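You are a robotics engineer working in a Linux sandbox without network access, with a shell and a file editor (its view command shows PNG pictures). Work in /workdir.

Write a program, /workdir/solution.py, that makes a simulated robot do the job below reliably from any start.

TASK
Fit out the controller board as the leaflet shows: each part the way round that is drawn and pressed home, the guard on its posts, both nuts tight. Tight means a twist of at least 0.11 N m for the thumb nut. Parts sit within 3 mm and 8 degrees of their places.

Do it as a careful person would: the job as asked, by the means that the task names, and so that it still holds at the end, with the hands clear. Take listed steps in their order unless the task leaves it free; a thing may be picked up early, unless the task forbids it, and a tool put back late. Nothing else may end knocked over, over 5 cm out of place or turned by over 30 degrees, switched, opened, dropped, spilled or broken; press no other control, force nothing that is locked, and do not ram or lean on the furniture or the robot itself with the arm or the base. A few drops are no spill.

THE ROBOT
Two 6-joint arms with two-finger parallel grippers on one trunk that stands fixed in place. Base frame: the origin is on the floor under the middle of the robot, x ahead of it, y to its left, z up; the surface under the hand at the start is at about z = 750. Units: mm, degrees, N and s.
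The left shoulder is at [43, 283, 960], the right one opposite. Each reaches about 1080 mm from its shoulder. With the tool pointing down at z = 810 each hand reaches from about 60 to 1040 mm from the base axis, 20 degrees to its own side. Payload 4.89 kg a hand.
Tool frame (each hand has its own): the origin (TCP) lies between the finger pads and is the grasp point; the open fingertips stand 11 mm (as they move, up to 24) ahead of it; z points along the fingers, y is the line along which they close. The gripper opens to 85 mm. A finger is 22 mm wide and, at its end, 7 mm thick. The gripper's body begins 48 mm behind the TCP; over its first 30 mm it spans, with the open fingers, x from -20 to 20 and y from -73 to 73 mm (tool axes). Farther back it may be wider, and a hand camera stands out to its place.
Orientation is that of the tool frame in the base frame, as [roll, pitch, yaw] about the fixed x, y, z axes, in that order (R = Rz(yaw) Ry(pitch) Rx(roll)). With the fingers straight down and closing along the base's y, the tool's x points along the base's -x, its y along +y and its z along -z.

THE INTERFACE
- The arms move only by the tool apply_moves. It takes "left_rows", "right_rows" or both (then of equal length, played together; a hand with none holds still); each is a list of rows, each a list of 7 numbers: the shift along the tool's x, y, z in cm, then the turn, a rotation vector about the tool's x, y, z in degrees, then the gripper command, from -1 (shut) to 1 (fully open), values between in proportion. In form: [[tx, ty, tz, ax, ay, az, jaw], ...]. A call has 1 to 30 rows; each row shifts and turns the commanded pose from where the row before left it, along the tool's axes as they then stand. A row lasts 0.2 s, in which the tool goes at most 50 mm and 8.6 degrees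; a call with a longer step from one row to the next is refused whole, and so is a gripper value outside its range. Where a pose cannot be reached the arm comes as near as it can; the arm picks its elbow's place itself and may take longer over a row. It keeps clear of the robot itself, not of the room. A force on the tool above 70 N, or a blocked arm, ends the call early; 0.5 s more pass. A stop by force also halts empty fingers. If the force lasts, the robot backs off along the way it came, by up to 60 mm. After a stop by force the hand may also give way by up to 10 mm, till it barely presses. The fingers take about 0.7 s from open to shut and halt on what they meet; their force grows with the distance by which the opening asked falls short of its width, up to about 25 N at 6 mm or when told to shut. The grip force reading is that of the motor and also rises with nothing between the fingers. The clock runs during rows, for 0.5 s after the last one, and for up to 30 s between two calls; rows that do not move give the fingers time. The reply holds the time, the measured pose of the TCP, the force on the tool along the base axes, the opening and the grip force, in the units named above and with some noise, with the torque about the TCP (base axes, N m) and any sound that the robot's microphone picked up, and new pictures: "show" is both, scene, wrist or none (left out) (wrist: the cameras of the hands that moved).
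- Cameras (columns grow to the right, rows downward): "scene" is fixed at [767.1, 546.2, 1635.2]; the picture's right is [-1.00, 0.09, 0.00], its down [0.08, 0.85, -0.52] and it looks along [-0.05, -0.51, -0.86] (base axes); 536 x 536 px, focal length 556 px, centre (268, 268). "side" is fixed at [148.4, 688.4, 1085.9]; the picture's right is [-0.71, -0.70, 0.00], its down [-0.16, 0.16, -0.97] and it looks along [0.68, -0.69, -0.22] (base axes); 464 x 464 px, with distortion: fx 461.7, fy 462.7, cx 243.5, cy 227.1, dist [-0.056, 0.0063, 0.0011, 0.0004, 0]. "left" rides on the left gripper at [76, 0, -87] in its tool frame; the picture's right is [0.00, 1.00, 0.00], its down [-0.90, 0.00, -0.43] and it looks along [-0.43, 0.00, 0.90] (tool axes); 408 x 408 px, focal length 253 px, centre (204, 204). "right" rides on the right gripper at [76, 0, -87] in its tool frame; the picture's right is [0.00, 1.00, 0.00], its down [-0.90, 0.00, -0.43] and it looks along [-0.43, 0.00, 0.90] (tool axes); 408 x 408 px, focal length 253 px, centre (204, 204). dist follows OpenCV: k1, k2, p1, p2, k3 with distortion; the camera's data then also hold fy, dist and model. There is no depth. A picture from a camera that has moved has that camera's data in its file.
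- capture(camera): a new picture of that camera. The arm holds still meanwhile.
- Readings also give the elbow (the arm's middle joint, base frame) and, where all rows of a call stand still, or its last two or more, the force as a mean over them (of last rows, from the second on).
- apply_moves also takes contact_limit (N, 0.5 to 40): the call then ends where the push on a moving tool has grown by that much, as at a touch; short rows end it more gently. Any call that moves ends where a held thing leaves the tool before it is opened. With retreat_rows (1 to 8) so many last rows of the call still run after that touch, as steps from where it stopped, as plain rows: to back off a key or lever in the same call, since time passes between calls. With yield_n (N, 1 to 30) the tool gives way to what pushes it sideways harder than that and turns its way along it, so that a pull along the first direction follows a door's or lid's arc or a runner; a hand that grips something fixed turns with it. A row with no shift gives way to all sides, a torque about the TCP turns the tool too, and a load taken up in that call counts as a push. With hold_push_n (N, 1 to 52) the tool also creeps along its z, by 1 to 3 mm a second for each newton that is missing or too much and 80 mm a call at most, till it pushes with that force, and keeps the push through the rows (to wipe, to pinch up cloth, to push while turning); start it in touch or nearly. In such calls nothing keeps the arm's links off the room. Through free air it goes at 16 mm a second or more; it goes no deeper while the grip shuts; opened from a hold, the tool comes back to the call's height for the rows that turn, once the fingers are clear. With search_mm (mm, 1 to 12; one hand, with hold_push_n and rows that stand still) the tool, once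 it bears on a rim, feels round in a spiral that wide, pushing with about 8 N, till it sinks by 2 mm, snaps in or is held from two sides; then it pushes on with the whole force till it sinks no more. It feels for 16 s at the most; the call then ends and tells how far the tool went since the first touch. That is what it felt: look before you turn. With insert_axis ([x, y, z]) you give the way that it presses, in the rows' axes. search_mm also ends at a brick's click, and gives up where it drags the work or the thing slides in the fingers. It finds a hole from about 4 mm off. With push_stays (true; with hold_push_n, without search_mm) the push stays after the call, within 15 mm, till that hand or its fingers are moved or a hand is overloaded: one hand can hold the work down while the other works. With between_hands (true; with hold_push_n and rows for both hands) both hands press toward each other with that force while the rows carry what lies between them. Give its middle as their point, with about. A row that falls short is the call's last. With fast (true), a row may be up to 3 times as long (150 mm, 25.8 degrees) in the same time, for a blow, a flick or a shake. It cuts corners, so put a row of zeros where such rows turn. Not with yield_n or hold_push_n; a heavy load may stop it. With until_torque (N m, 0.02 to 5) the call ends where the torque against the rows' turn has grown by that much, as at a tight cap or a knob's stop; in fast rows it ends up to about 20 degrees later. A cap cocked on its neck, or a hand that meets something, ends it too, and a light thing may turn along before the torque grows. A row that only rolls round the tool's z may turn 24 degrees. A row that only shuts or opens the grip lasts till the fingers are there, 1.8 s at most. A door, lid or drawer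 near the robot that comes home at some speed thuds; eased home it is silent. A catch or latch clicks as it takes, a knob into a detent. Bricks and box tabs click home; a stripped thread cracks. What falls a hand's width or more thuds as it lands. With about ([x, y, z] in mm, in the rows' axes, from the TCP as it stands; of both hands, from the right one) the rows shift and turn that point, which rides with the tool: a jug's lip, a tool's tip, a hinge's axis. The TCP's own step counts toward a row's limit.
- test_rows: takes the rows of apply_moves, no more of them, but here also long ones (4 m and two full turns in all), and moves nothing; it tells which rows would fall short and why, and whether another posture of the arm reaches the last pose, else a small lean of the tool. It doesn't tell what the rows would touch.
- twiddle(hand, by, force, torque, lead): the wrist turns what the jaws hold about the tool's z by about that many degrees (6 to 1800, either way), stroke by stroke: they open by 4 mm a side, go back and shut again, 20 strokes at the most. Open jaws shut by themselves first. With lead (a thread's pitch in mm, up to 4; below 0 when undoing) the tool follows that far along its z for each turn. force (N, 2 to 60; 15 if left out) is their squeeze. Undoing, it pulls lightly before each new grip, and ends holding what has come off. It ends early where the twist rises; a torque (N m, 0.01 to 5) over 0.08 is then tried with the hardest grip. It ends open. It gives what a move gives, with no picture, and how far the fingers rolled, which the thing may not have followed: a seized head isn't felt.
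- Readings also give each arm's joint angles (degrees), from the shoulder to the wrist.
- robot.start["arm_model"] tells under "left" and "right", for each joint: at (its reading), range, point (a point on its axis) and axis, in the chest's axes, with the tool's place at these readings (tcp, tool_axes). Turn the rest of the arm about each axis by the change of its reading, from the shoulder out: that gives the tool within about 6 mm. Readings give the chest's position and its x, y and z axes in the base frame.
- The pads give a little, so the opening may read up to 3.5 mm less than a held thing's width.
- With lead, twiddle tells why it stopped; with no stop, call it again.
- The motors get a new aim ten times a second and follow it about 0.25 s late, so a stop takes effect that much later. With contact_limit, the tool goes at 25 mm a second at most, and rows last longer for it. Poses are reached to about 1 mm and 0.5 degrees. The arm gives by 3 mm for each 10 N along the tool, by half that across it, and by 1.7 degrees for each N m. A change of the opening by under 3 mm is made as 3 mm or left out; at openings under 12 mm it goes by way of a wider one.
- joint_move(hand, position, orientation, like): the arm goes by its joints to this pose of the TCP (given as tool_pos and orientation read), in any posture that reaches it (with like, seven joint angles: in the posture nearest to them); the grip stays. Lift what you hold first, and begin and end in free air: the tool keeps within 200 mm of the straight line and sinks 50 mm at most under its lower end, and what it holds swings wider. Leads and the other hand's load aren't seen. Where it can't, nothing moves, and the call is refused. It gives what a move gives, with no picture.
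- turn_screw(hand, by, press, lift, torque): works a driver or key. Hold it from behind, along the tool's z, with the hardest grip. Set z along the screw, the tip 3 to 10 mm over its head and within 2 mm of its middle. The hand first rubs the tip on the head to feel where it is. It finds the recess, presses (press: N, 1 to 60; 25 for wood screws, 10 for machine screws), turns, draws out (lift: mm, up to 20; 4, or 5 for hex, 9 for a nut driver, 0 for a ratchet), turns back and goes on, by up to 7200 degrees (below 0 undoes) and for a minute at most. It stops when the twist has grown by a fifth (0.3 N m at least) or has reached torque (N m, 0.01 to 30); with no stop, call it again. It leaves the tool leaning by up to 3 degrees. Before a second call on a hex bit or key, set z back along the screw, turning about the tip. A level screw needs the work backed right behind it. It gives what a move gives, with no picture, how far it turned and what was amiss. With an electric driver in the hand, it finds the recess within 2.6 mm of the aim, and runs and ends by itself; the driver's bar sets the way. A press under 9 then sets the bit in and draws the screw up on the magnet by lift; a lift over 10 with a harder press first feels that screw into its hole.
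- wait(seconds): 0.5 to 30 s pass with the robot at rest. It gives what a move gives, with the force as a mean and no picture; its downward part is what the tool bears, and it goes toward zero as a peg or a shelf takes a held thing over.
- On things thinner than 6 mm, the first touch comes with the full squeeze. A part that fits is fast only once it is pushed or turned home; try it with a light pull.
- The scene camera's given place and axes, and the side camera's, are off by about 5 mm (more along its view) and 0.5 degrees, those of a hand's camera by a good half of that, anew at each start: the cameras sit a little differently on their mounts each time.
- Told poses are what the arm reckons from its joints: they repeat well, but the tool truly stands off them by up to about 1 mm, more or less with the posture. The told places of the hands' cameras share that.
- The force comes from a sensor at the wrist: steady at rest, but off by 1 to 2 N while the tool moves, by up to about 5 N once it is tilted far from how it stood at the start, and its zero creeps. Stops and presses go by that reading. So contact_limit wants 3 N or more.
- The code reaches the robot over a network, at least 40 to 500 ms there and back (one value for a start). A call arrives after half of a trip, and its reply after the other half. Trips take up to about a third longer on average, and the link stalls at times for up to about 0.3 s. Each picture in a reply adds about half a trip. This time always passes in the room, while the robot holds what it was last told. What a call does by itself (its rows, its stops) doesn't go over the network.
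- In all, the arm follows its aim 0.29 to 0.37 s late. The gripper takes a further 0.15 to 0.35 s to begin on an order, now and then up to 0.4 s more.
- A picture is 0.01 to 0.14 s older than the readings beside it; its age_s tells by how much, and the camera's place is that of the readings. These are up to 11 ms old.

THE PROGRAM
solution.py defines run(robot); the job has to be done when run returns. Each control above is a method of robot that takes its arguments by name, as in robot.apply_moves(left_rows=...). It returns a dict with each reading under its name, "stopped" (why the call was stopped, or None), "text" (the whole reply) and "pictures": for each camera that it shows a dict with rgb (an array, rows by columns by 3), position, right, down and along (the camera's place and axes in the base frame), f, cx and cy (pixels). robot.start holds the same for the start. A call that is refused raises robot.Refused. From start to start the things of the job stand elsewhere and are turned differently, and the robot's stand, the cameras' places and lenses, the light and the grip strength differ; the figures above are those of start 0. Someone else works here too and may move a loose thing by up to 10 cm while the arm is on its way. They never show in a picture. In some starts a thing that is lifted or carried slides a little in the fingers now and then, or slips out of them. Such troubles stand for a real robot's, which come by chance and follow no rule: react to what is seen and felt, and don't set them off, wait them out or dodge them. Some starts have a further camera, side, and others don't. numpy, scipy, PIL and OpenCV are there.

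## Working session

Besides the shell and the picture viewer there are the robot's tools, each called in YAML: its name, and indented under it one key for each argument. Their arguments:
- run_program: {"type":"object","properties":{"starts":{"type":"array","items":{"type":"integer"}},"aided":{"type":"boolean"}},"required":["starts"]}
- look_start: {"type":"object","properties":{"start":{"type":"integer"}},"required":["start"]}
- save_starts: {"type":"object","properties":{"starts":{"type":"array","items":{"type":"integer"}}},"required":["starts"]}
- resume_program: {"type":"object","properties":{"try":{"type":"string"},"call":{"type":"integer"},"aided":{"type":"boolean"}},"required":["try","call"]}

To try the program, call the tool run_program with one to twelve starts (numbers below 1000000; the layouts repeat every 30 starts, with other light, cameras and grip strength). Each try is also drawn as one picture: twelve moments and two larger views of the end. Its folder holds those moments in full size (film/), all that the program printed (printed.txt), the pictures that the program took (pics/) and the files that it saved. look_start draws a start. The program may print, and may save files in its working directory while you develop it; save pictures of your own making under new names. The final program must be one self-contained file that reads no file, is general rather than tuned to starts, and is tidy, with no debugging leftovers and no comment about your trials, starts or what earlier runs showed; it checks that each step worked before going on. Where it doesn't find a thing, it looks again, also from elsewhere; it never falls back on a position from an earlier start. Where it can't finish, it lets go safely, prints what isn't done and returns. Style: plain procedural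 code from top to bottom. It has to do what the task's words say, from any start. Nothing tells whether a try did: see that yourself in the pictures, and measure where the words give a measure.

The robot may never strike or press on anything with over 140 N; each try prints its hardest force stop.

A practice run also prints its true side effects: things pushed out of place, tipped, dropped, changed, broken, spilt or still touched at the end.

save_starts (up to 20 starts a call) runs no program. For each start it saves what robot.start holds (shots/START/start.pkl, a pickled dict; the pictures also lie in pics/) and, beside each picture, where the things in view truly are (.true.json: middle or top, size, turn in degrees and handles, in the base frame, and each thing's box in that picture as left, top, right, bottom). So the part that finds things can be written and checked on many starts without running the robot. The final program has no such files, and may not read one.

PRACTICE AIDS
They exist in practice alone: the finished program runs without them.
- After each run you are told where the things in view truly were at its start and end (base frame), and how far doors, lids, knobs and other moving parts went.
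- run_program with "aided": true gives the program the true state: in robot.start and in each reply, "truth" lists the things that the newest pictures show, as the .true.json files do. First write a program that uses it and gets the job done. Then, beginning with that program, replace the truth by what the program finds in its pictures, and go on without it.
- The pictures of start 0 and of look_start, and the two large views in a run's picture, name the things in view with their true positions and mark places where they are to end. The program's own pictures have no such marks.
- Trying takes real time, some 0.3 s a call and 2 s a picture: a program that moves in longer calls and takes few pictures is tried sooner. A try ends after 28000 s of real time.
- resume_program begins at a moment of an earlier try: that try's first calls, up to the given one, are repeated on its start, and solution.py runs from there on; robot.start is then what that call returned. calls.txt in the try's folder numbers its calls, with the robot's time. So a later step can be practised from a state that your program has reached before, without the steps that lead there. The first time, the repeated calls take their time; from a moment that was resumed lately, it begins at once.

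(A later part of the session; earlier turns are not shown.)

run_program:
  starts: [3,5,7,8,9,10,11,12,13,14,15,16]
  aided: true

```text
start 3: the program ran to its end; ended at 430 s after 179 calls; force stops 0; side effects: none; picture: runs/013_start3/film.png
truly, at the start (base frame, mm): driver guard middle [665.0, -325.0, 768.0], turned 0.0 degrees; processor module middle [682.0, 307.0, 757.0], turned 5.0 degrees; display module middle [542.0, 125.0, 758.0], turned 93.0 degrees; driver module middle [588.0, 99.0, 761.0], turned 122.0 degrees; driver module middle [605.0, 177.0, 761.0], turned 157.0 degrees; driver module middle [580.0, 261.0, 761.0], turned -44.0 degrees; terminal plug middle [672.0, 214.0, 760.0], turned 37.0 degrees; terminal plug middle [630.0, 211.0, 760.0], turned 27.0 degrees; terminal plug middle [533.0, 208.0, 756.0], turned 65.0 degrees; red fuse middle [560.0, -357.0, 757.0], turned 74.0 degrees; blue fuse middle [671.0, -283.0, 757.0], turned 1.0 degrees; relay middle [563.0, -125.0, 762.0], turned 111.0 degrees; relay middle [548.0, -38.0, 762.0], turned 116.0 degrees; speed knob middle [679.0, 119.0, 762.0], turned 90.0 degrees; thumb nut middle [745.0, 185.0, 760.0], turned 69.0 degrees; thumb nut middle [544.0, 23.0, 758.0], turned 104.0 degrees
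truly, at the end (base frame, mm): driver guard middle [665.0, -325.0, 768.0], turned 0.0 degrees; processor module middle [765.0, 309.0, 757.0], turned 5.0 degrees; display module middle [630.0, -38.0, 777.0], turned -90.0 degrees; driver module middle [676.0, 18.0, 782.0], turned -90.0 degrees; driver module middle [676.0, -62.0, 782.0], turned -90.0 degrees; driver module middle [676.0, -22.0, 782.0], turned -90.0 degrees; terminal plug middle [672.0, 214.0, 760.0], turned 37.0 degrees; terminal plug middle [631.0, 211.0, 760.0], turned 27.0 degrees; terminal plug middle [533.0, 208.0, 756.0], turned 65.0 degrees; red fuse middle [560.0, -357.0, 757.0], turned 77.0 degrees; blue fuse middle [671.0, -283.0, 757.0], turned -1.0 degrees; relay middle [563.0, -125.0, 762.0], turned 111.0 degrees; relay middle [548.0, -37.0, 762.0], turned 116.0 degrees; speed knob middle [679.0, 119.0, 762.0], turned 90.0 degrees; thumb nut middle [745.0, 185.0, 760.0], turned 69.0 degrees; thumb nut middle [546.0, 22.0, 758.0], turned 99.0 degrees
(**k)
             ~~~~~~~~~~~~~~~~~~~~~~~~~^^^^^
           ~~~~~~~~~~~~^^
Refused: 1.0047058823529413 is not a number from -1 to 1

start 5: the program ran to its end; ended at 1606 s after 566 calls; force stops 0; side effects: ct nut is still touched; picture: runs/013_start5/film.png
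truly, at the start (base frame, mm): driver guard middle [665.0, -225.0, 768.0], turned 0.0 degrees; processor module middle [592.0, 240.0, 766.0], turned 0.0 degrees; display module middle [754.0, 318.0, 759.0], turned 152.0 degrees; driver module middle [680.0, 307.0, 761.0], turned -179.0 degrees; driver module middle [650.0, 371.0, 761.0], turned 135.0 degrees; driver module middle [697.0, 378.0, 760.0], turned 148.0 degrees; terminal plug middle [684.0, 259.0, 760.0], turned 96.0 degrees; terminal plug middle [709.0, 194.0, 760.0], turned -124.0 degrees; terminal plug middle [642.0, 306.0, 760.0], turned -68.0 degrees; red fuse middle [575.0, 114.0, 757.0], turned -11.0 degrees; blue fuse middle [666.0, -184.0, 757.0], turned -5.0 degrees; relay middle [547.0, -159.0, 761.0], turned -60.0 degrees; relay middle [602.0, -270.0, 762.0], turned 127.0 degrees; speed knob middle [552.0, 165.0, 762.0], turned -176.0 degrees; thumb nut middle [546.0, 329.0, 759.0], turned 23.0 degrees; thumb nut middle [555.0, -21.0, 760.0], turned -56.0 degrees
truly, at the end (base frame, mm): driver guard middle [677.0, 79.0, 800.0], turned 90.0 degrees; processor module middle [632.0, 123.0, 777.0], turned -90.0 degrees; display module middle [632.0, 63.0, 777.0], turned -90.0 degrees; driver module middle [678.0, 119.0, 782.0], turned -90.0 degrees; driver module middle [678.0, 39.0, 782.0], turned -90.0 degrees; driver module middle [678.0, 79.0, 782.0], turned -90.0 degrees; terminal plug middle [722.0, 119.0, 781.0], turned 90.0 degrees; terminal plug middle [722.0, 39.0, 780.0], turned 90.0 degrees; terminal plug middle [722.0, 79.0, 780.0], turned 90.0 degrees; red fuse middle [632.0, 23.0, 779.0], turned 90.0 degrees; blue fuse middle [632.0, -4.0, 779.0], turned 90.0 degrees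; relay middle [677.0, -35.0, 786.0], turned -90.0 degrees; relay middle [718.0, -35.0, 786.0], turned -90.0 degrees; speed knob middle [632.0, -41.0, 784.0], turned 171.0 degrees; thumb nut middle [545.0, 328.0, 782.0], turned 16.0 degrees; thumb nut middle [678.0, 151.0, 808.0], turned -76.0 degrees
un
    recover(0)
    ~~~~~~~^^^
  File "solution.py", line 1606, in recover
    put_down(hand, choice)
    ~~~~~~~~^^^^^^^^^^^^^^
  File "solution.py", line 1574, in put_down
    raise Setback(f"there is no room to lay the {part.kind} down")
<run_path>.Setback: there is no room to lay the nut down

start 7: the program ran to its end; ended at 1374 s after 542 calls; force stops 0; side effects: none; picture: runs/013_start7/film.png
truly, at the start (base frame, mm): driver guard middle [865.0, -325.0, 768.0], turned 0.0 degrees; processor module middle [792.0, 140.0, 766.0], turned 0.0 degrees; display module middle [819.0, 230.0, 762.0], turned 119.0 degrees; driver module middle [854.0, 125.0, 771.0], turned -90.0 degrees; driver module middle [961.0, 270.0, 757.0], turned -43.0 degrees; driver module middle [778.0, 258.0, 761.0], turned 85.0 degrees; terminal plug middle [948.0, 162.0, 760.0], turned -4.0 degrees; terminal plug middle [757.0, 184.0, 760.0], turned -92.0 degrees; terminal plug middle [936.0, 92.0, 760.0], turned -163.0 degrees; red fuse middle [879.0, -231.0, 757.0], turned -2.0 degrees; blue fuse middle [828.0, -212.0, 757.0], turned -3.0 degrees; relay middle [898.0, -279.0, 762.0], turned -112.0 degrees; relay middle [769.0, 97.0, 762.0], turned 8.0 degrees; speed knob middle [781.0, -201.0, 762.0], turned -25.0 degrees; thumb nut middle [937.0, 256.0, 760.0], turned -158.0 degrees; thumb nut middle [741.0, -158.0, 756.0], turned -91.0 degrees
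truly, at the end (base frame, mm): driver guard middle [867.0, -325.0, 768.0], turned 0.0 degrees; processor module middle [832.0, 22.0, 777.0], turned -90.0 degrees; display module middle [832.0, -38.0, 777.0], turned -90.0 degrees; driver module middle [878.0, -22.0, 782.0], turned -90.0 degrees; driver module middle [878.0, -62.0, 782.0], turned -90.0 degrees; driver module middle [878.0, 18.0, 782.0], turned -90.0 degrees; terminal plug middle [922.0, 18.0, 780.0], turned -89.0 degrees; terminal plug middle [922.0, -22.0, 781.0], turned -90.0 degrees; terminal plug middle [922.0, -62.0, 781.0], turned -90.0 degrees; red fuse middle [833.0, -78.0, 779.0], turned -90.0 degrees; blue fuse middle [833.0, -106.0, 785.0], turned 90.0 degrees; relay middle [900.0, -279.0, 762.0], turned -112.0 degrees; relay middle [771.0, 97.0, 762.0], turned 9.0 degrees; speed knob middle [784.0, -201.0, 762.0], turned -25.0 degrees; thumb nut middle [937.0, 256.0, 760.0], turned -157.0 degrees; thumb nut middle [745.0, -158.0, 756.0], turned -93.0 degrees
(**k)
             ~~~~~~~~~~~~~~~~~~~~~~~~~^^^^^
           ~~~~~~~~~~~~^^
Refused: 1.0047058823529413 is not a number from -1 to 1

start 8: the program ran to its end; ended at 4084 s after 1216 calls; force stops 0; side effects: none; picture: runs/013_start8/film.png
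truly, at the start (base frame, mm): driver guard middle [865.0, -275.0, 768.0], turned 0.0 degrees; processor module middle [808.0, 226.0, 763.0], turned 65.0 degrees; display module middle [959.0, 308.0, 759.0], turned -17.0 degrees; driver module middle [814.0, 285.0, 761.0], turned -95.0 degrees; driver module middle [893.0, 299.0, 761.0], turned -113.0 degrees; driver module middle [854.0, 285.0, 771.0], turned -90.0 degrees; terminal plug middle [768.0, -32.0, 760.0], turned 75.0 degrees; terminal plug middle [974.0, 201.0, 756.0], turned -91.0 degrees; terminal plug middle [902.0, 255.0, 760.0], turned -77.0 degrees; red fuse middle [858.0, -198.0, 757.0], turned 30.0 degrees; blue fuse middle [767.0, -318.0, 757.0], turned -80.0 degrees; relay middle [815.0, -213.0, 762.0], turned -178.0 degrees; relay middle [926.0, -227.0, 762.0], turned -48.0 degrees; speed knob middle [745.0, -88.0, 761.0], turned 132.0 degrees; thumb nut middle [740.0, 8.0, 756.0], turned -167.0 degrees; thumb nut middle [760.0, -168.0, 760.0], turned 72.0 degrees
truly, at the end (base frame, mm): driver guard middle [877.0, 28.0, 800.0], turned 90.0 degrees; processor module middle [831.0, 72.0, 777.0], turned -90.0 degrees; display module middle [965.0, 310.0, 758.0], turned -17.0 degrees; driver module middle [877.0, 28.0, 782.0], turned -90.0 degrees; driver module middle [877.0, 68.0, 782.0], turned -89.0 degrees; driver module middle [877.0, -12.0, 782.0], turned -89.0 degrees; terminal plug middle [922.0, -11.0, 781.0], turned -90.0 degrees; terminal plug middle [921.0, 69.0, 781.0], turned -90.0 degrees; terminal plug middle [921.0, 29.0, 780.0], turned -90.0 degrees; red fuse middle [832.0, -28.0, 779.0], turned 90.0 degrees; blue fuse middle [832.0, -55.0, 779.0], turned 90.0 degrees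; relay middle [817.0, -213.0, 762.0], turned -177.0 degrees; relay middle [927.0, -226.0, 762.0], turned -48.0 degrees; speed knob middle [832.0, -92.0, 784.0], turned 136.0 degrees; thumb nut middle [878.0, -44.0, 808.0], turned 170.0 degrees; thumb nut middle [877.0, 100.0, 808.0], turned 89.0 degrees
failed ['display', 'relay', 'relay']

start 9: the program ran to its end; ended at 872 s after 358 calls; force stops 0; side effects: none; picture: runs/013_start9/film.png
truly, at the start (base frame, mm): driver guard middle [765.0, -225.0, 768.0], turned 0.0 degrees; processor module middle [647.0, -29.0, 761.0], turned 14.0 degrees; display module middle [656.0, 337.0, 759.0], turned -172.0 degrees; driver module middle [817.0, 358.0, 761.0], turned -177.0 degrees; driver module middle [707.0, 364.0, 761.0], turned -89.0 degrees; driver module middle [711.0, 273.0, 761.0], turned 58.0 degrees; terminal plug middle [664.0, 11.0, 760.0], turned -46.0 degrees; terminal plug middle [860.0, 374.0, 756.0], turned 108.0 degrees; terminal plug middle [861.0, 265.0, 758.0], turned 140.0 degrees; red fuse middle [848.0, -273.0, 754.0], turned -25.0 degrees; blue fuse middle [680.0, -154.0, 757.0], turned 21.0 degrees; relay middle [641.0, -90.0, 760.0], turned -32.0 degrees; relay middle [698.0, -91.0, 762.0], turned 169.0 degrees; speed knob middle [668.0, 66.0, 762.0], turned 140.0 degrees; thumb nut middle [660.0, 287.0, 760.0], turned 175.0 degrees; thumb nut middle [656.0, 178.0, 760.0], turned -48.0 degrees
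truly, at the end (base frame, mm): driver guard middle [767.0, -225.0, 768.0], turned 0.0 degrees; processor module middle [731.0, 123.0, 778.0], turned -90.0 degrees; display module middle [732.0, 62.0, 777.0], turned -90.0 degrees; driver module middle [777.0, 79.0, 782.0], turned -90.0 degrees; driver module middle [778.0, 39.0, 782.0], turned -90.0 degrees; driver module middle [777.0, 119.0, 782.0], turned -90.0 degrees; terminal plug middle [822.0, 39.0, 780.0], turned -90.0 degrees; terminal plug middle [821.0, 79.0, 780.0], turned 90.0 degrees; terminal plug middle [821.0, 119.0, 780.0], turned -90.0 degrees; red fuse middle [850.0, -272.0, 754.0], turned -29.0 degrees; blue fuse middle [683.0, -154.0, 757.0], turned 21.0 degrees; relay middle [640.0, -91.0, 760.0], turned -26.0 degrees; relay middle [700.0, -90.0, 762.0], turned 169.0 degrees; speed knob middle [669.0, 66.0, 762.0], turned 140.0 degrees; thumb nut middle [661.0, 287.0, 760.0], turned 175.0 degrees; thumb nut middle [657.0, 178.0, 760.0], turned -48.0 degrees
(**k)
             ~~~~~~~~~~~~~~~~~~~~~~~~~^^^^^
           ~~~~~~~~~~~~^^
Refused: 1.0047058823529413 is not a number from -1 to 1

start 10: the program ran to its end; ended at 2095 s after 683 calls; force stops 0; side effects: none; picture: runs/013_start10/film.png
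truly, at the start (base frame, mm): driver guard middle [815.0, -325.0, 768.0], turned 0.0 degrees; processor module middle [665.0, 147.0, 757.0], turned 112.0 degrees; display module middle [704.0, 256.0, 759.0], turned 143.0 degrees; driver module middle [741.0, 109.0, 761.0], turned -94.0 degrees; driver module middle [824.0, 216.0, 765.0], turned -14.0 degrees; driver module middle [812.0, 284.0, 758.0], turned 97.0 degrees; terminal plug middle [852.0, 281.0, 756.0], turned 90.0 degrees; terminal plug middle [706.0, -14.0, 760.0], turned 133.0 degrees; terminal plug middle [864.0, 235.0, 769.0], turned -90.0 degrees; red fuse middle [791.0, -362.0, 757.0], turned -7.0 degrees; blue fuse middle [718.0, -103.0, 757.0], turned -12.0 degrees; relay middle [781.0, -436.0, 758.0], turned 79.0 degrees; relay middle [779.0, -254.0, 762.0], turned -98.0 degrees; speed knob middle [848.0, -282.0, 762.0], turned 30.0 degrees; thumb nut middle [691.0, 88.0, 756.0], turned 174.0 degrees; thumb nut middle [728.0, -191.0, 760.0], turned 6.0 degrees
truly, at the end (base frame, mm): driver guard middle [828.0, -22.0, 800.0], turned 90.0 degrees; processor module middle [783.0, 22.0, 778.0], turned -90.0 degrees; display module middle [783.0, -38.0, 777.0], turned -90.0 degrees; driver module middle [829.0, -62.0, 782.0], turned -90.0 degrees; driver module middle [829.0, -22.0, 782.0], turned -90.0 degrees; driver module middle [829.0, 18.0, 782.0], turned -90.0 degrees; terminal plug middle [873.0, 18.0, 780.0], turned -90.0 degrees; terminal plug middle [873.0, -22.0, 780.0], turned 90.0 degrees; terminal plug middle [873.0, -62.0, 780.0], turned -90.0 degrees; red fuse middle [783.0, -78.0, 779.0], turned 90.0 degrees; blue fuse middle [783.0, -105.0, 779.0], turned 90.0 degrees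; relay middle [869.0, -136.0, 786.0], turned -90.0 degrees; relay middle [828.0, -136.0, 786.0], turned -90.0 degrees; speed knob middle [783.0, -142.0, 784.0], turned -23.0 degrees; thumb nut middle [829.0, -94.0, 808.0], turned 177.0 degrees; thumb nut middle [829.0, 50.0, 808.0], turned -8.0 degrees
failed []

start 11: the program ran to its end; ended at 705 s after 217 calls; force stops 0; side effects: none; picture: runs/013_start11/film.png
truly, at the start (base frame, mm): driver guard middle [715.0, -225.0, 768.0], turned 0.0 degrees; processor module middle [813.0, 368.0, 759.0], turned 53.0 degrees; display module middle [590.0, 330.0, 759.0], turned -152.0 degrees; driver module middle [578.0, 209.0, 762.0], turned -111.0 degrees; driver module middle [745.0, 302.0, 761.0], turned 137.0 degrees; driver module middle [661.0, 295.0, 761.0], turned -139.0 degrees; terminal plug middle [642.0, 373.0, 759.0], turned -140.0 degrees; terminal plug middle [611.0, 2.0, 760.0], turned -25.0 degrees; terminal plug middle [764.0, 335.0, 769.0], turned -90.0 degrees; red fuse middle [592.0, 88.0, 755.0], turned -180.0 degrees; blue fuse middle [613.0, -75.0, 757.0], turned -8.0 degrees; relay middle [748.0, -96.0, 762.0], turned -97.0 degrees; relay middle [675.0, -285.0, 760.0], turned 127.0 degrees; speed knob middle [641.0, 211.0, 762.0], turned -53.0 degrees; thumb nut middle [807.0, 281.0, 756.0], turned -7.0 degrees; thumb nut middle [618.0, 137.0, 760.0], turned -65.0 degrees
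truly, at the end (base frame, mm): driver guard middle [715.0, -225.0, 768.0], turned 0.0 degrees; processor module middle [722.0, -170.0, 761.0], turned 30.0 degrees; display module middle [591.0, 330.0, 759.0], turned -151.0 degrees; driver module middle [727.0, 38.0, 782.0], turned -90.0 degrees; driver module middle [727.0, 118.0, 782.0], turned -90.0 degrees; driver module middle [727.0, 78.0, 782.0], turned -90.0 degrees; terminal plug middle [642.0, 374.0, 759.0], turned -139.0 degrees; terminal plug middle [612.0, 2.0, 760.0], turned -24.0 degrees; terminal plug middle [764.0, 335.0, 769.0], turned -90.0 degrees; red fuse middle [592.0, 88.0, 755.0], turned -180.0 degrees; blue fuse middle [614.0, -75.0, 757.0], turned 0.0 degrees; relay middle [749.0, -96.0, 762.0], turned -96.0 degrees; relay middle [675.0, -284.0, 760.0], turned 126.0 degrees; speed knob middle [641.0, 211.0, 762.0], turned -53.0 degrees; thumb nut middle [807.0, 281.0, 756.0], turned -11.0 degrees; thumb nut middle [618.0, 137.0, 760.0], turned -65.0 degrees
 in recover
    rest(hand)
    ~~~~^^^^^^
  File "solution.py", line 872, in rest
    travel(hand, rest_pose(hand))
    ~~~~~~^^^^^^^^^^^^^^^^^^^^^^^
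  File "solution.py", line 858, in travel
    raise Setback(f"the {hand} hand finds no free way")
<run_path>.Setback: the left hand finds no free way

start 12: the program ran to its end; ended at 127 s after 44 calls; force stops 0; side effects: none; picture: runs/013_start12/film.png
truly, at the start (base frame, mm): driver guard middle [715.0, -125.0, 768.0], turned 0.0 degrees; processor module middle [587.0, 270.0, 759.0], turned 158.0 degrees; display module middle [646.0, 378.0, 761.0], turned 170.0 degrees; driver module middle [680.0, 300.0, 761.0], turned 144.0 degrees; driver module middle [787.0, 398.0, 761.0], turned -77.0 degrees; driver module middle [782.0, 305.0, 761.0], turned -126.0 degrees; terminal plug middle [617.0, 477.0, 758.0], turned -64.0 degrees; terminal plug middle [751.0, 455.0, 760.0], turned -140.0 degrees; terminal plug middle [804.0, 474.0, 758.0], turned -125.0 degrees; red fuse middle [603.0, -15.0, 757.0], turned -180.0 degrees; blue fuse middle [777.0, -165.0, 757.0], turned -106.0 degrees; relay middle [606.0, -91.0, 762.0], turned -78.0 degrees; relay middle [687.0, -82.0, 762.0], turned 101.0 degrees; speed knob middle [619.0, 158.0, 762.0], turned 73.0 degrees; thumb nut middle [595.0, 337.0, 758.0], turned -95.0 degrees; thumb nut middle [641.0, 308.0, 760.0], turned 156.0 degrees
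truly, at the end (base frame, mm): driver guard middle [715.0, -125.0, 768.0], turned 0.0 degrees; processor module middle [587.0, 270.0, 759.0], turned 158.0 degrees; display module middle [646.0, 378.0, 761.0], turned 170.0 degrees; driver module middle [680.0, 300.0, 761.0], turned 144.0 degrees; driver module middle [787.0, 398.0, 761.0], turned -77.0 degrees; driver module middle [782.0, 305.0, 761.0], turned -126.0 degrees; terminal plug middle [617.0, 477.0, 758.0], turned -64.0 degrees; terminal plug middle [751.0, 455.0, 760.0], turned -140.0 degrees; terminal plug middle [804.0, 474.0, 758.0], turned -125.0 degrees; red fuse middle [603.0, -15.0, 757.0], turned -180.0 degrees; blue fuse middle [777.0, -165.0, 757.0], turned -106.0 degrees; relay middle [606.0, -91.0, 762.0], turned -78.0 degrees; relay middle [687.0, -82.0, 762.0], turned 101.0 degrees; speed knob middle [619.0, 158.0, 762.0], turned 73.0 degrees; thumb nut middle [595.0, 337.0, 758.0], turned -95.0 degrees; thumb nut middle [641.0, 308.0, 760.0], turned 156.0 degrees
(**k)
             ~~~~~~~~~~~~~~~~~~~~~~~~~^^^^^
           ~~~~~~~~~~~~^^
Refused: 1.0023529411764707 is not a number from -1 to 1

start 13: the program ran to its end; ended at 376 s after 145 calls; force stops 0; side effects: none; picture: runs/013_start13/film.png
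truly, at the start (base frame, mm): driver guard middle [665.0, -125.0, 768.0], turned 0.0 degrees; processor module middle [559.0, 77.0, 761.0], turned 32.0 degrees; display module middle [680.0, 463.0, 761.0], turned 170.0 degrees; driver module middle [732.0, 3.0, 761.0], turned -2.0 degrees; driver module middle [730.0, 471.0, 761.0], turned 134.0 degrees; driver module middle [679.0, 381.0, 761.0], turned -173.0 degrees; terminal plug middle [637.0, 403.0, 760.0], turned -146.0 degrees; terminal plug middle [570.0, 464.0, 760.0], turned 149.0 degrees; terminal plug middle [758.0, 412.0, 759.0], turned 44.0 degrees; red fuse middle [712.0, -73.0, 757.0], turned 13.0 degrees; blue fuse middle [543.0, -170.0, 755.0], turned -169.0 degrees; relay middle [666.0, -78.0, 762.0], turned -101.0 degrees; relay middle [664.0, -178.0, 761.0], turned -46.0 degrees; speed knob middle [562.0, 301.0, 762.0], turned -24.0 degrees; thumb nut middle [545.0, 169.0, 758.0], turned -77.0 degrees; thumb nut middle [596.0, 7.0, 760.0], turned 83.0 degrees
truly, at the end (base frame, mm): driver guard middle [665.0, -125.0, 768.0], turned 0.0 degrees; processor module middle [559.0, 77.0, 761.0], turned 32.0 degrees; display module middle [680.0, 463.0, 761.0], turned 170.0 degrees; driver module middle [572.0, 152.0, 761.0], turned -75.0 degrees; driver module middle [677.0, 218.0, 782.0], turned -90.0 degrees; driver module middle [677.0, 178.0, 782.0], turned -90.0 degrees; terminal plug middle [637.0, 403.0, 760.0], turned -146.0 degrees; terminal plug middle [571.0, 464.0, 760.0], turned 149.0 degrees; terminal plug middle [759.0, 412.0, 759.0], turned 43.0 degrees; red fuse middle [713.0, -73.0, 757.0], turned 10.0 degrees; blue fuse middle [544.0, -170.0, 755.0], turned -169.0 degrees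; relay middle [666.0, -78.0, 762.0], turned -101.0 degrees; relay middle [665.0, -178.0, 761.0], turned -46.0 degrees; speed knob middle [562.0, 301.0, 762.0], turned -24.0 degrees; thumb nut middle [545.0, 169.0, 758.0], turned -80.0 degrees; thumb nut middle [596.0, 7.0, 760.0], turned 83.0 degrees
(**k)
             ~~~~~~~~~~~~~~~~~~~~~~~~~^^^^^
           ~~~~~~~~~~~~^^
Refused: 1.0023529411764707 is not a number from -1 to 1

start 14: the program ran to its end; ended at 121 s after 44 calls; force stops 0; side effects: none; picture: runs/013_start14/film.png
truly, at the start (base frame, mm): driver guard middle [765.0, -275.0, 768.0], turned 0.0 degrees; processor module middle [788.0, 160.0, 763.0], turned -49.0 degrees; display module middle [639.0, 247.0, 757.0], turned -63.0 degrees; driver module middle [692.0, 223.0, 761.0], turned -54.0 degrees; driver module middle [631.0, 192.0, 757.0], turned -64.0 degrees; driver module middle [840.0, 224.0, 761.0], turned -106.0 degrees; terminal plug middle [776.0, 328.0, 759.0], turned 155.0 degrees; terminal plug middle [836.0, 279.0, 760.0], turned -14.0 degrees; terminal plug middle [658.0, 152.0, 760.0], turned -156.0 degrees; red fuse middle [660.0, -44.0, 757.0], turned 20.0 degrees; blue fuse middle [789.0, -164.0, 757.0], turned 16.0 degrees; relay middle [725.0, -226.0, 762.0], turned 104.0 degrees; relay middle [762.0, -326.0, 761.0], turned 54.0 degrees; speed knob middle [787.0, -220.0, 762.0], turned 127.0 degrees; thumb nut middle [646.0, 80.0, 758.0], turned -171.0 degrees; thumb nut middle [672.0, 0.0, 760.0], turned -90.0 degrees
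truly, at the end (base frame, mm): driver guard middle [765.0, -275.0, 768.0], turned 0.0 degrees; processor module middle [788.0, 160.0, 763.0], turned -49.0 degrees; display module middle [639.0, 247.0, 757.0], turned -63.0 degrees; driver module middle [692.0, 223.0, 761.0], turned -54.0 degrees; driver module middle [631.0, 192.0, 757.0], turned -64.0 degrees; driver module middle [840.0, 224.0, 761.0], turned -106.0 degrees; terminal plug middle [776.0, 328.0, 759.0], turned 155.0 degrees; terminal plug middle [836.0, 279.0, 760.0], turned -14.0 degrees; terminal plug middle [658.0, 152.0, 760.0], turned -156.0 degrees; red fuse middle [660.0, -44.0, 757.0], turned 20.0 degrees; blue fuse middle [789.0, -164.0, 757.0], turned 16.0 degrees; relay middle [725.0, -226.0, 762.0], turned 104.0 degrees; relay middle [762.0, -326.0, 761.0], turned 54.0 degrees; speed knob middle [787.0, -220.0, 762.0], turned 127.0 degrees; thumb nut middle [646.0, 80.0, 758.0], turned -171.0 degrees; thumb nut middle [672.0, 0.0, 760.0], turned -90.0 degrees
(**k)
             ~~~~~~~~~~~~~~~~~~~~~~~~~^^^^^
           ~~~~~~~~~~~~^^
Refused: 1.0047058823529413 is not a number from -1 to 1

start 15: the program ran to its end; ended at 996 s after 381 calls; force stops 0; side effects: none; picture: runs/013_start15/film.png
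truly, at the start (base frame, mm): driver guard middle [765.0, -325.0, 768.0], turned 0.0 degrees; processor module middle [656.0, 63.0, 761.0], turned -178.0 degrees; display module middle [853.0, 273.0, 759.0], turned 87.0 degrees; driver module middle [671.0, 219.0, 761.0], turned -89.0 degrees; driver module middle [638.0, 123.0, 758.0], turned -143.0 degrees; driver module middle [700.0, 181.0, 761.0], turned 64.0 degrees; terminal plug middle [661.0, 281.0, 758.0], turned 59.0 degrees; terminal plug middle [661.0, 173.0, 760.0], turned -90.0 degrees; terminal plug middle [711.0, 257.0, 760.0], turned -46.0 degrees; red fuse middle [768.0, -288.0, 757.0], turned 4.0 degrees; blue fuse middle [841.0, -378.0, 755.0], turned -84.0 degrees; relay middle [659.0, -378.0, 761.0], turned 34.0 degrees; relay middle [783.0, -238.0, 762.0], turned 170.0 degrees; speed knob middle [654.0, -260.0, 762.0], turned -100.0 degrees; thumb nut middle [646.0, -2.0, 758.0], turned 36.0 degrees; thumb nut middle [672.0, -84.0, 760.0], turned -11.0 degrees
truly, at the end (base frame, mm): driver guard middle [765.0, -325.0, 768.0], turned 0.0 degrees; processor module middle [730.0, 22.0, 778.0], turned -90.0 degrees; display module middle [730.0, -38.0, 778.0], turned -90.0 degrees; driver module middle [776.0, -22.0, 782.0], turned -90.0 degrees; driver module middle [776.0, -62.0, 782.0], turned -90.0 degrees; driver module middle [776.0, 18.0, 782.0], turned -90.0 degrees; terminal plug middle [821.0, -62.0, 781.0], turned -90.0 degrees; terminal plug middle [820.0, -22.0, 781.0], turned -90.0 degrees; terminal plug middle [820.0, 18.0, 781.0], turned 90.0 degrees; red fuse middle [730.0, -78.0, 779.0], turned -90.0 degrees; blue fuse middle [841.0, -380.0, 755.0], turned -85.0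 degrees; relay middle [659.0, -379.0, 760.0], turned 34.0 degrees; relay middle [784.0, -238.0, 762.0], turned 170.0 degrees; speed knob middle [654.0, -260.0, 762.0], turned -100.0 degrees; thumb nut middle [646.0, -1.0, 758.0], turned 38.0 degrees; thumb nut middle [672.0, -84.0, 760.0], turned -11.0 degrees
(**k)
             ~~~~~~~~~~~~~~~~~~~~~~~~~^^^^^
           ~~~~~~~~~~~~^^
Refused: 1.0023529411764707 is not a number from -1 to 1

start 16: the program ran to its end; ended at 1984 s after 694 calls; force stops 0; side effects: none; picture: runs/013_start16/film.png
truly, at the start (base frame, mm): driver guard middle [765.0, -225.0, 768.0], turned 0.0 degrees; processor module middle [650.0, 260.0, 761.0], turned -71.0 degrees; display module middle [655.0, 157.0, 759.0], turned 160.0 degrees; driver module middle [672.0, -93.0, 761.0], turned 73.0 degrees; driver module middle [641.0, 310.0, 760.0], turned 130.0 degrees; driver module middle [655.0, 350.0, 761.0], turned -16.0 degrees; terminal plug middle [778.0, 198.0, 760.0], turned -114.0 degrees; terminal plug middle [837.0, 346.0, 760.0], turned 129.0 degrees; terminal plug middle [771.0, 369.0, 760.0], turned -39.0 degrees; red fuse middle [796.0, -265.0, 757.0], turned -65.0 degrees; blue fuse middle [745.0, -156.0, 757.0], turned 21.0 degrees; relay middle [794.0, -99.0, 762.0], turned 112.0 degrees; relay middle [723.0, -283.0, 760.0], turned -17.0 degrees; speed knob middle [659.0, -135.0, 762.0], turned -103.0 degrees; thumb nut middle [730.0, 359.0, 760.0], turned 13.0 degrees; thumb nut middle [652.0, 84.0, 760.0], turned -76.0 degrees
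truly, at the end (base frame, mm): driver guard middle [778.0, 79.0, 800.0], turned 90.0 degrees; processor module middle [732.0, 122.0, 777.0], turned -90.0 degrees; display module middle [732.0, 62.0, 777.0], turned -90.0 degrees; driver module middle [778.0, 38.0, 782.0], turned -90.0 degrees; driver module middle [778.0, 78.0, 782.0], turned -90.0 degrees; driver module middle [778.0, 118.0, 782.0], turned -90.0 degrees; terminal plug middle [822.0, 38.0, 780.0], turned -90.0 degrees; terminal plug middle [822.0, 118.0, 780.0], turned 90.0 degrees; terminal plug middle [822.0, 78.0, 780.0], turned 90.0 degrees; red fuse middle [732.0, 22.0, 779.0], turned -90.0 degrees; blue fuse middle [732.0, -5.0, 779.0], turned -90.0 degrees; relay middle [777.0, -36.0, 786.0], turned -90.0 degrees; relay middle [818.0, -36.0, 786.0], turned -90.0 degrees; speed knob middle [732.0, -42.0, 784.0], turned -89.0 degrees; thumb nut middle [778.0, 150.0, 808.0], turned 12.0 degrees; thumb nut middle [778.0, 6.0, 808.0], turned -97.0 degrees
failed []
```

```bash
cd /workdir; for d in runs/013*; do echo "== $d"; grep -E "SETBACK|FAILED|Traceback|Error|STAGING|FINISHED|UNSEEN" $d/log.txt | cut -c1-110 | awk '{t=$1; $1=""; if(!($0 in c)) {o[++n]=$0; f[$0]=t}; c[$0]++} END{for(i=1;i<=n;i++) print f[o[i]], o[i], (c[o[i]]>1?"x" c[o[i]]:"")}' | head -14; done
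```

```text
== runs/013_start10
1386.7  SETBACK knob the knob is not where it was 
1816.1  SETBACK nut the nut is not where it was 
== runs/013_start11
446.8  SETBACK display the right hand finds no free way x12
627.5  FAILED display 
638.7  STAGING processor left False 19.0 10 15.2 
677.8  SETBACK processor the left hand finds no free way x11
701.1  FAILED processor 
703.1  Traceback (most recent call last): x2
Traceback  (most recent call last): 
== runs/013_start12
115.2  SETBACK driver 1.0023529411764707 is not a number from -1 to 1 x11
115.2  FAILED driver 
115.2  Traceback (most recent call last): x2
Traceback  (most recent call last): 
== runs/013_start13
351.2  SETBACK driver the right hand was stopped: stopped in row 20 (right hand): the held thing left the too 
372.1  SETBACK driver the driver is not where it was 
372.1  SETBACK driver 1.0023529411764707 is not a number from -1 to 1 x10
372.1  FAILED driver 
372.1  Traceback (most recent call last): x2
Traceback  (most recent call last): 
== runs/013_start14
112.7  SETBACK driver the left hand finds no free way 
112.7  SETBACK driver 1.0047058823529413 is not a number from -1 to 1 x11
112.7  FAILED driver 
112.7  Traceback (most recent call last): x2
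Traceback  (most recent call last): 
== runs/013_start15
504.3  SETBACK processor the processor has slipped 
979.6  SETBACK blue fuse there is no room for the fingers at the blue fuse 
979.6  SETBACK blue fuse 1.0023529411764707 is not a number from -1 to 1 x11
979.6  FAILED blue fuse 
979.6  Traceback (most recent call last): x2
Traceback  (most recent call last): 
== runs/013_start16
980.8  STAGING blue fuse right False 19.1 10 16.0 
== runs/013_start3
426.9  SETBACK processor the processor is not where it was 
426.9  SETBACK processor 1.0047058823529413 is not a number from -1 to 1 x11
426.9  FAILED processor 
426.9  Traceback (most recent call last): x2
Traceback  (most recent call last): 
== runs/013_start5
915.8  STAGING blue fuse left False 19.0 10 11.8 
1583.7  STAGING nut left False 19.4 10 7.6 
1605.8  SETBACK nut there is no room to lay the nut down x12
1605.8  FAILED nut 
1605.8  Traceback (most recent call last): x2
Traceback  (most recent call last): 
== runs/013_start7
313.7  STAGING driver left True 30.0 10 13.9 
844.4  BOARD UNSEEN 
871.9  STAGING red fuse right False 19.1 3.5 16.7 
1046.4  STAGING blue fuse right False 19.1 10 14.4 
1097.0  STAGING blue fuse right False 19.0 10 12.1 
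1233.2  SETBACK blue fuse the right hand was stopped: stopped in row 7 (right hand): the held thing left the t 
1355.9  SETBACK blue fuse the blue fuse does not go home 
1367.3  SETBACK blue fuse the right hand finds no free way 
1367.3  SETBACK blue fuse 1.0047058823529413 is not a number from -1 to 1 x7
1367.3  FAILED blue fuse 
1367.3  Traceback (most recent call last): x2
Traceback  (most recent call last): 
== runs/013_start8
330.6  SETBACK driver the driver does not sit right 
369.8  FINISHED driver ('driver module', [877.0, 28.0, 781.0], -90.0, 0) wanted [876.57 28.09 780.98] 
433.9  SETBACK display there is no room for the fingers at the display x12
681.2  FAILED display 
1058.4  STAGING red fuse right False 19.0 10 10.6 
1410.6  SETBACK relay the relay is not where it was x24
2377.2  FAILED relay x2
== runs/013_start9
860.9  SETBACK red fuse there is no room for the fingers at the red fuse 
860.9  SETBACK red fuse 1.0047058823529413 is not a number from -1 to 1 x11
860.9  FAILED red fuse 
860.9  Traceback (most recent call last): x2
Traceback  (most recent call last): 
```

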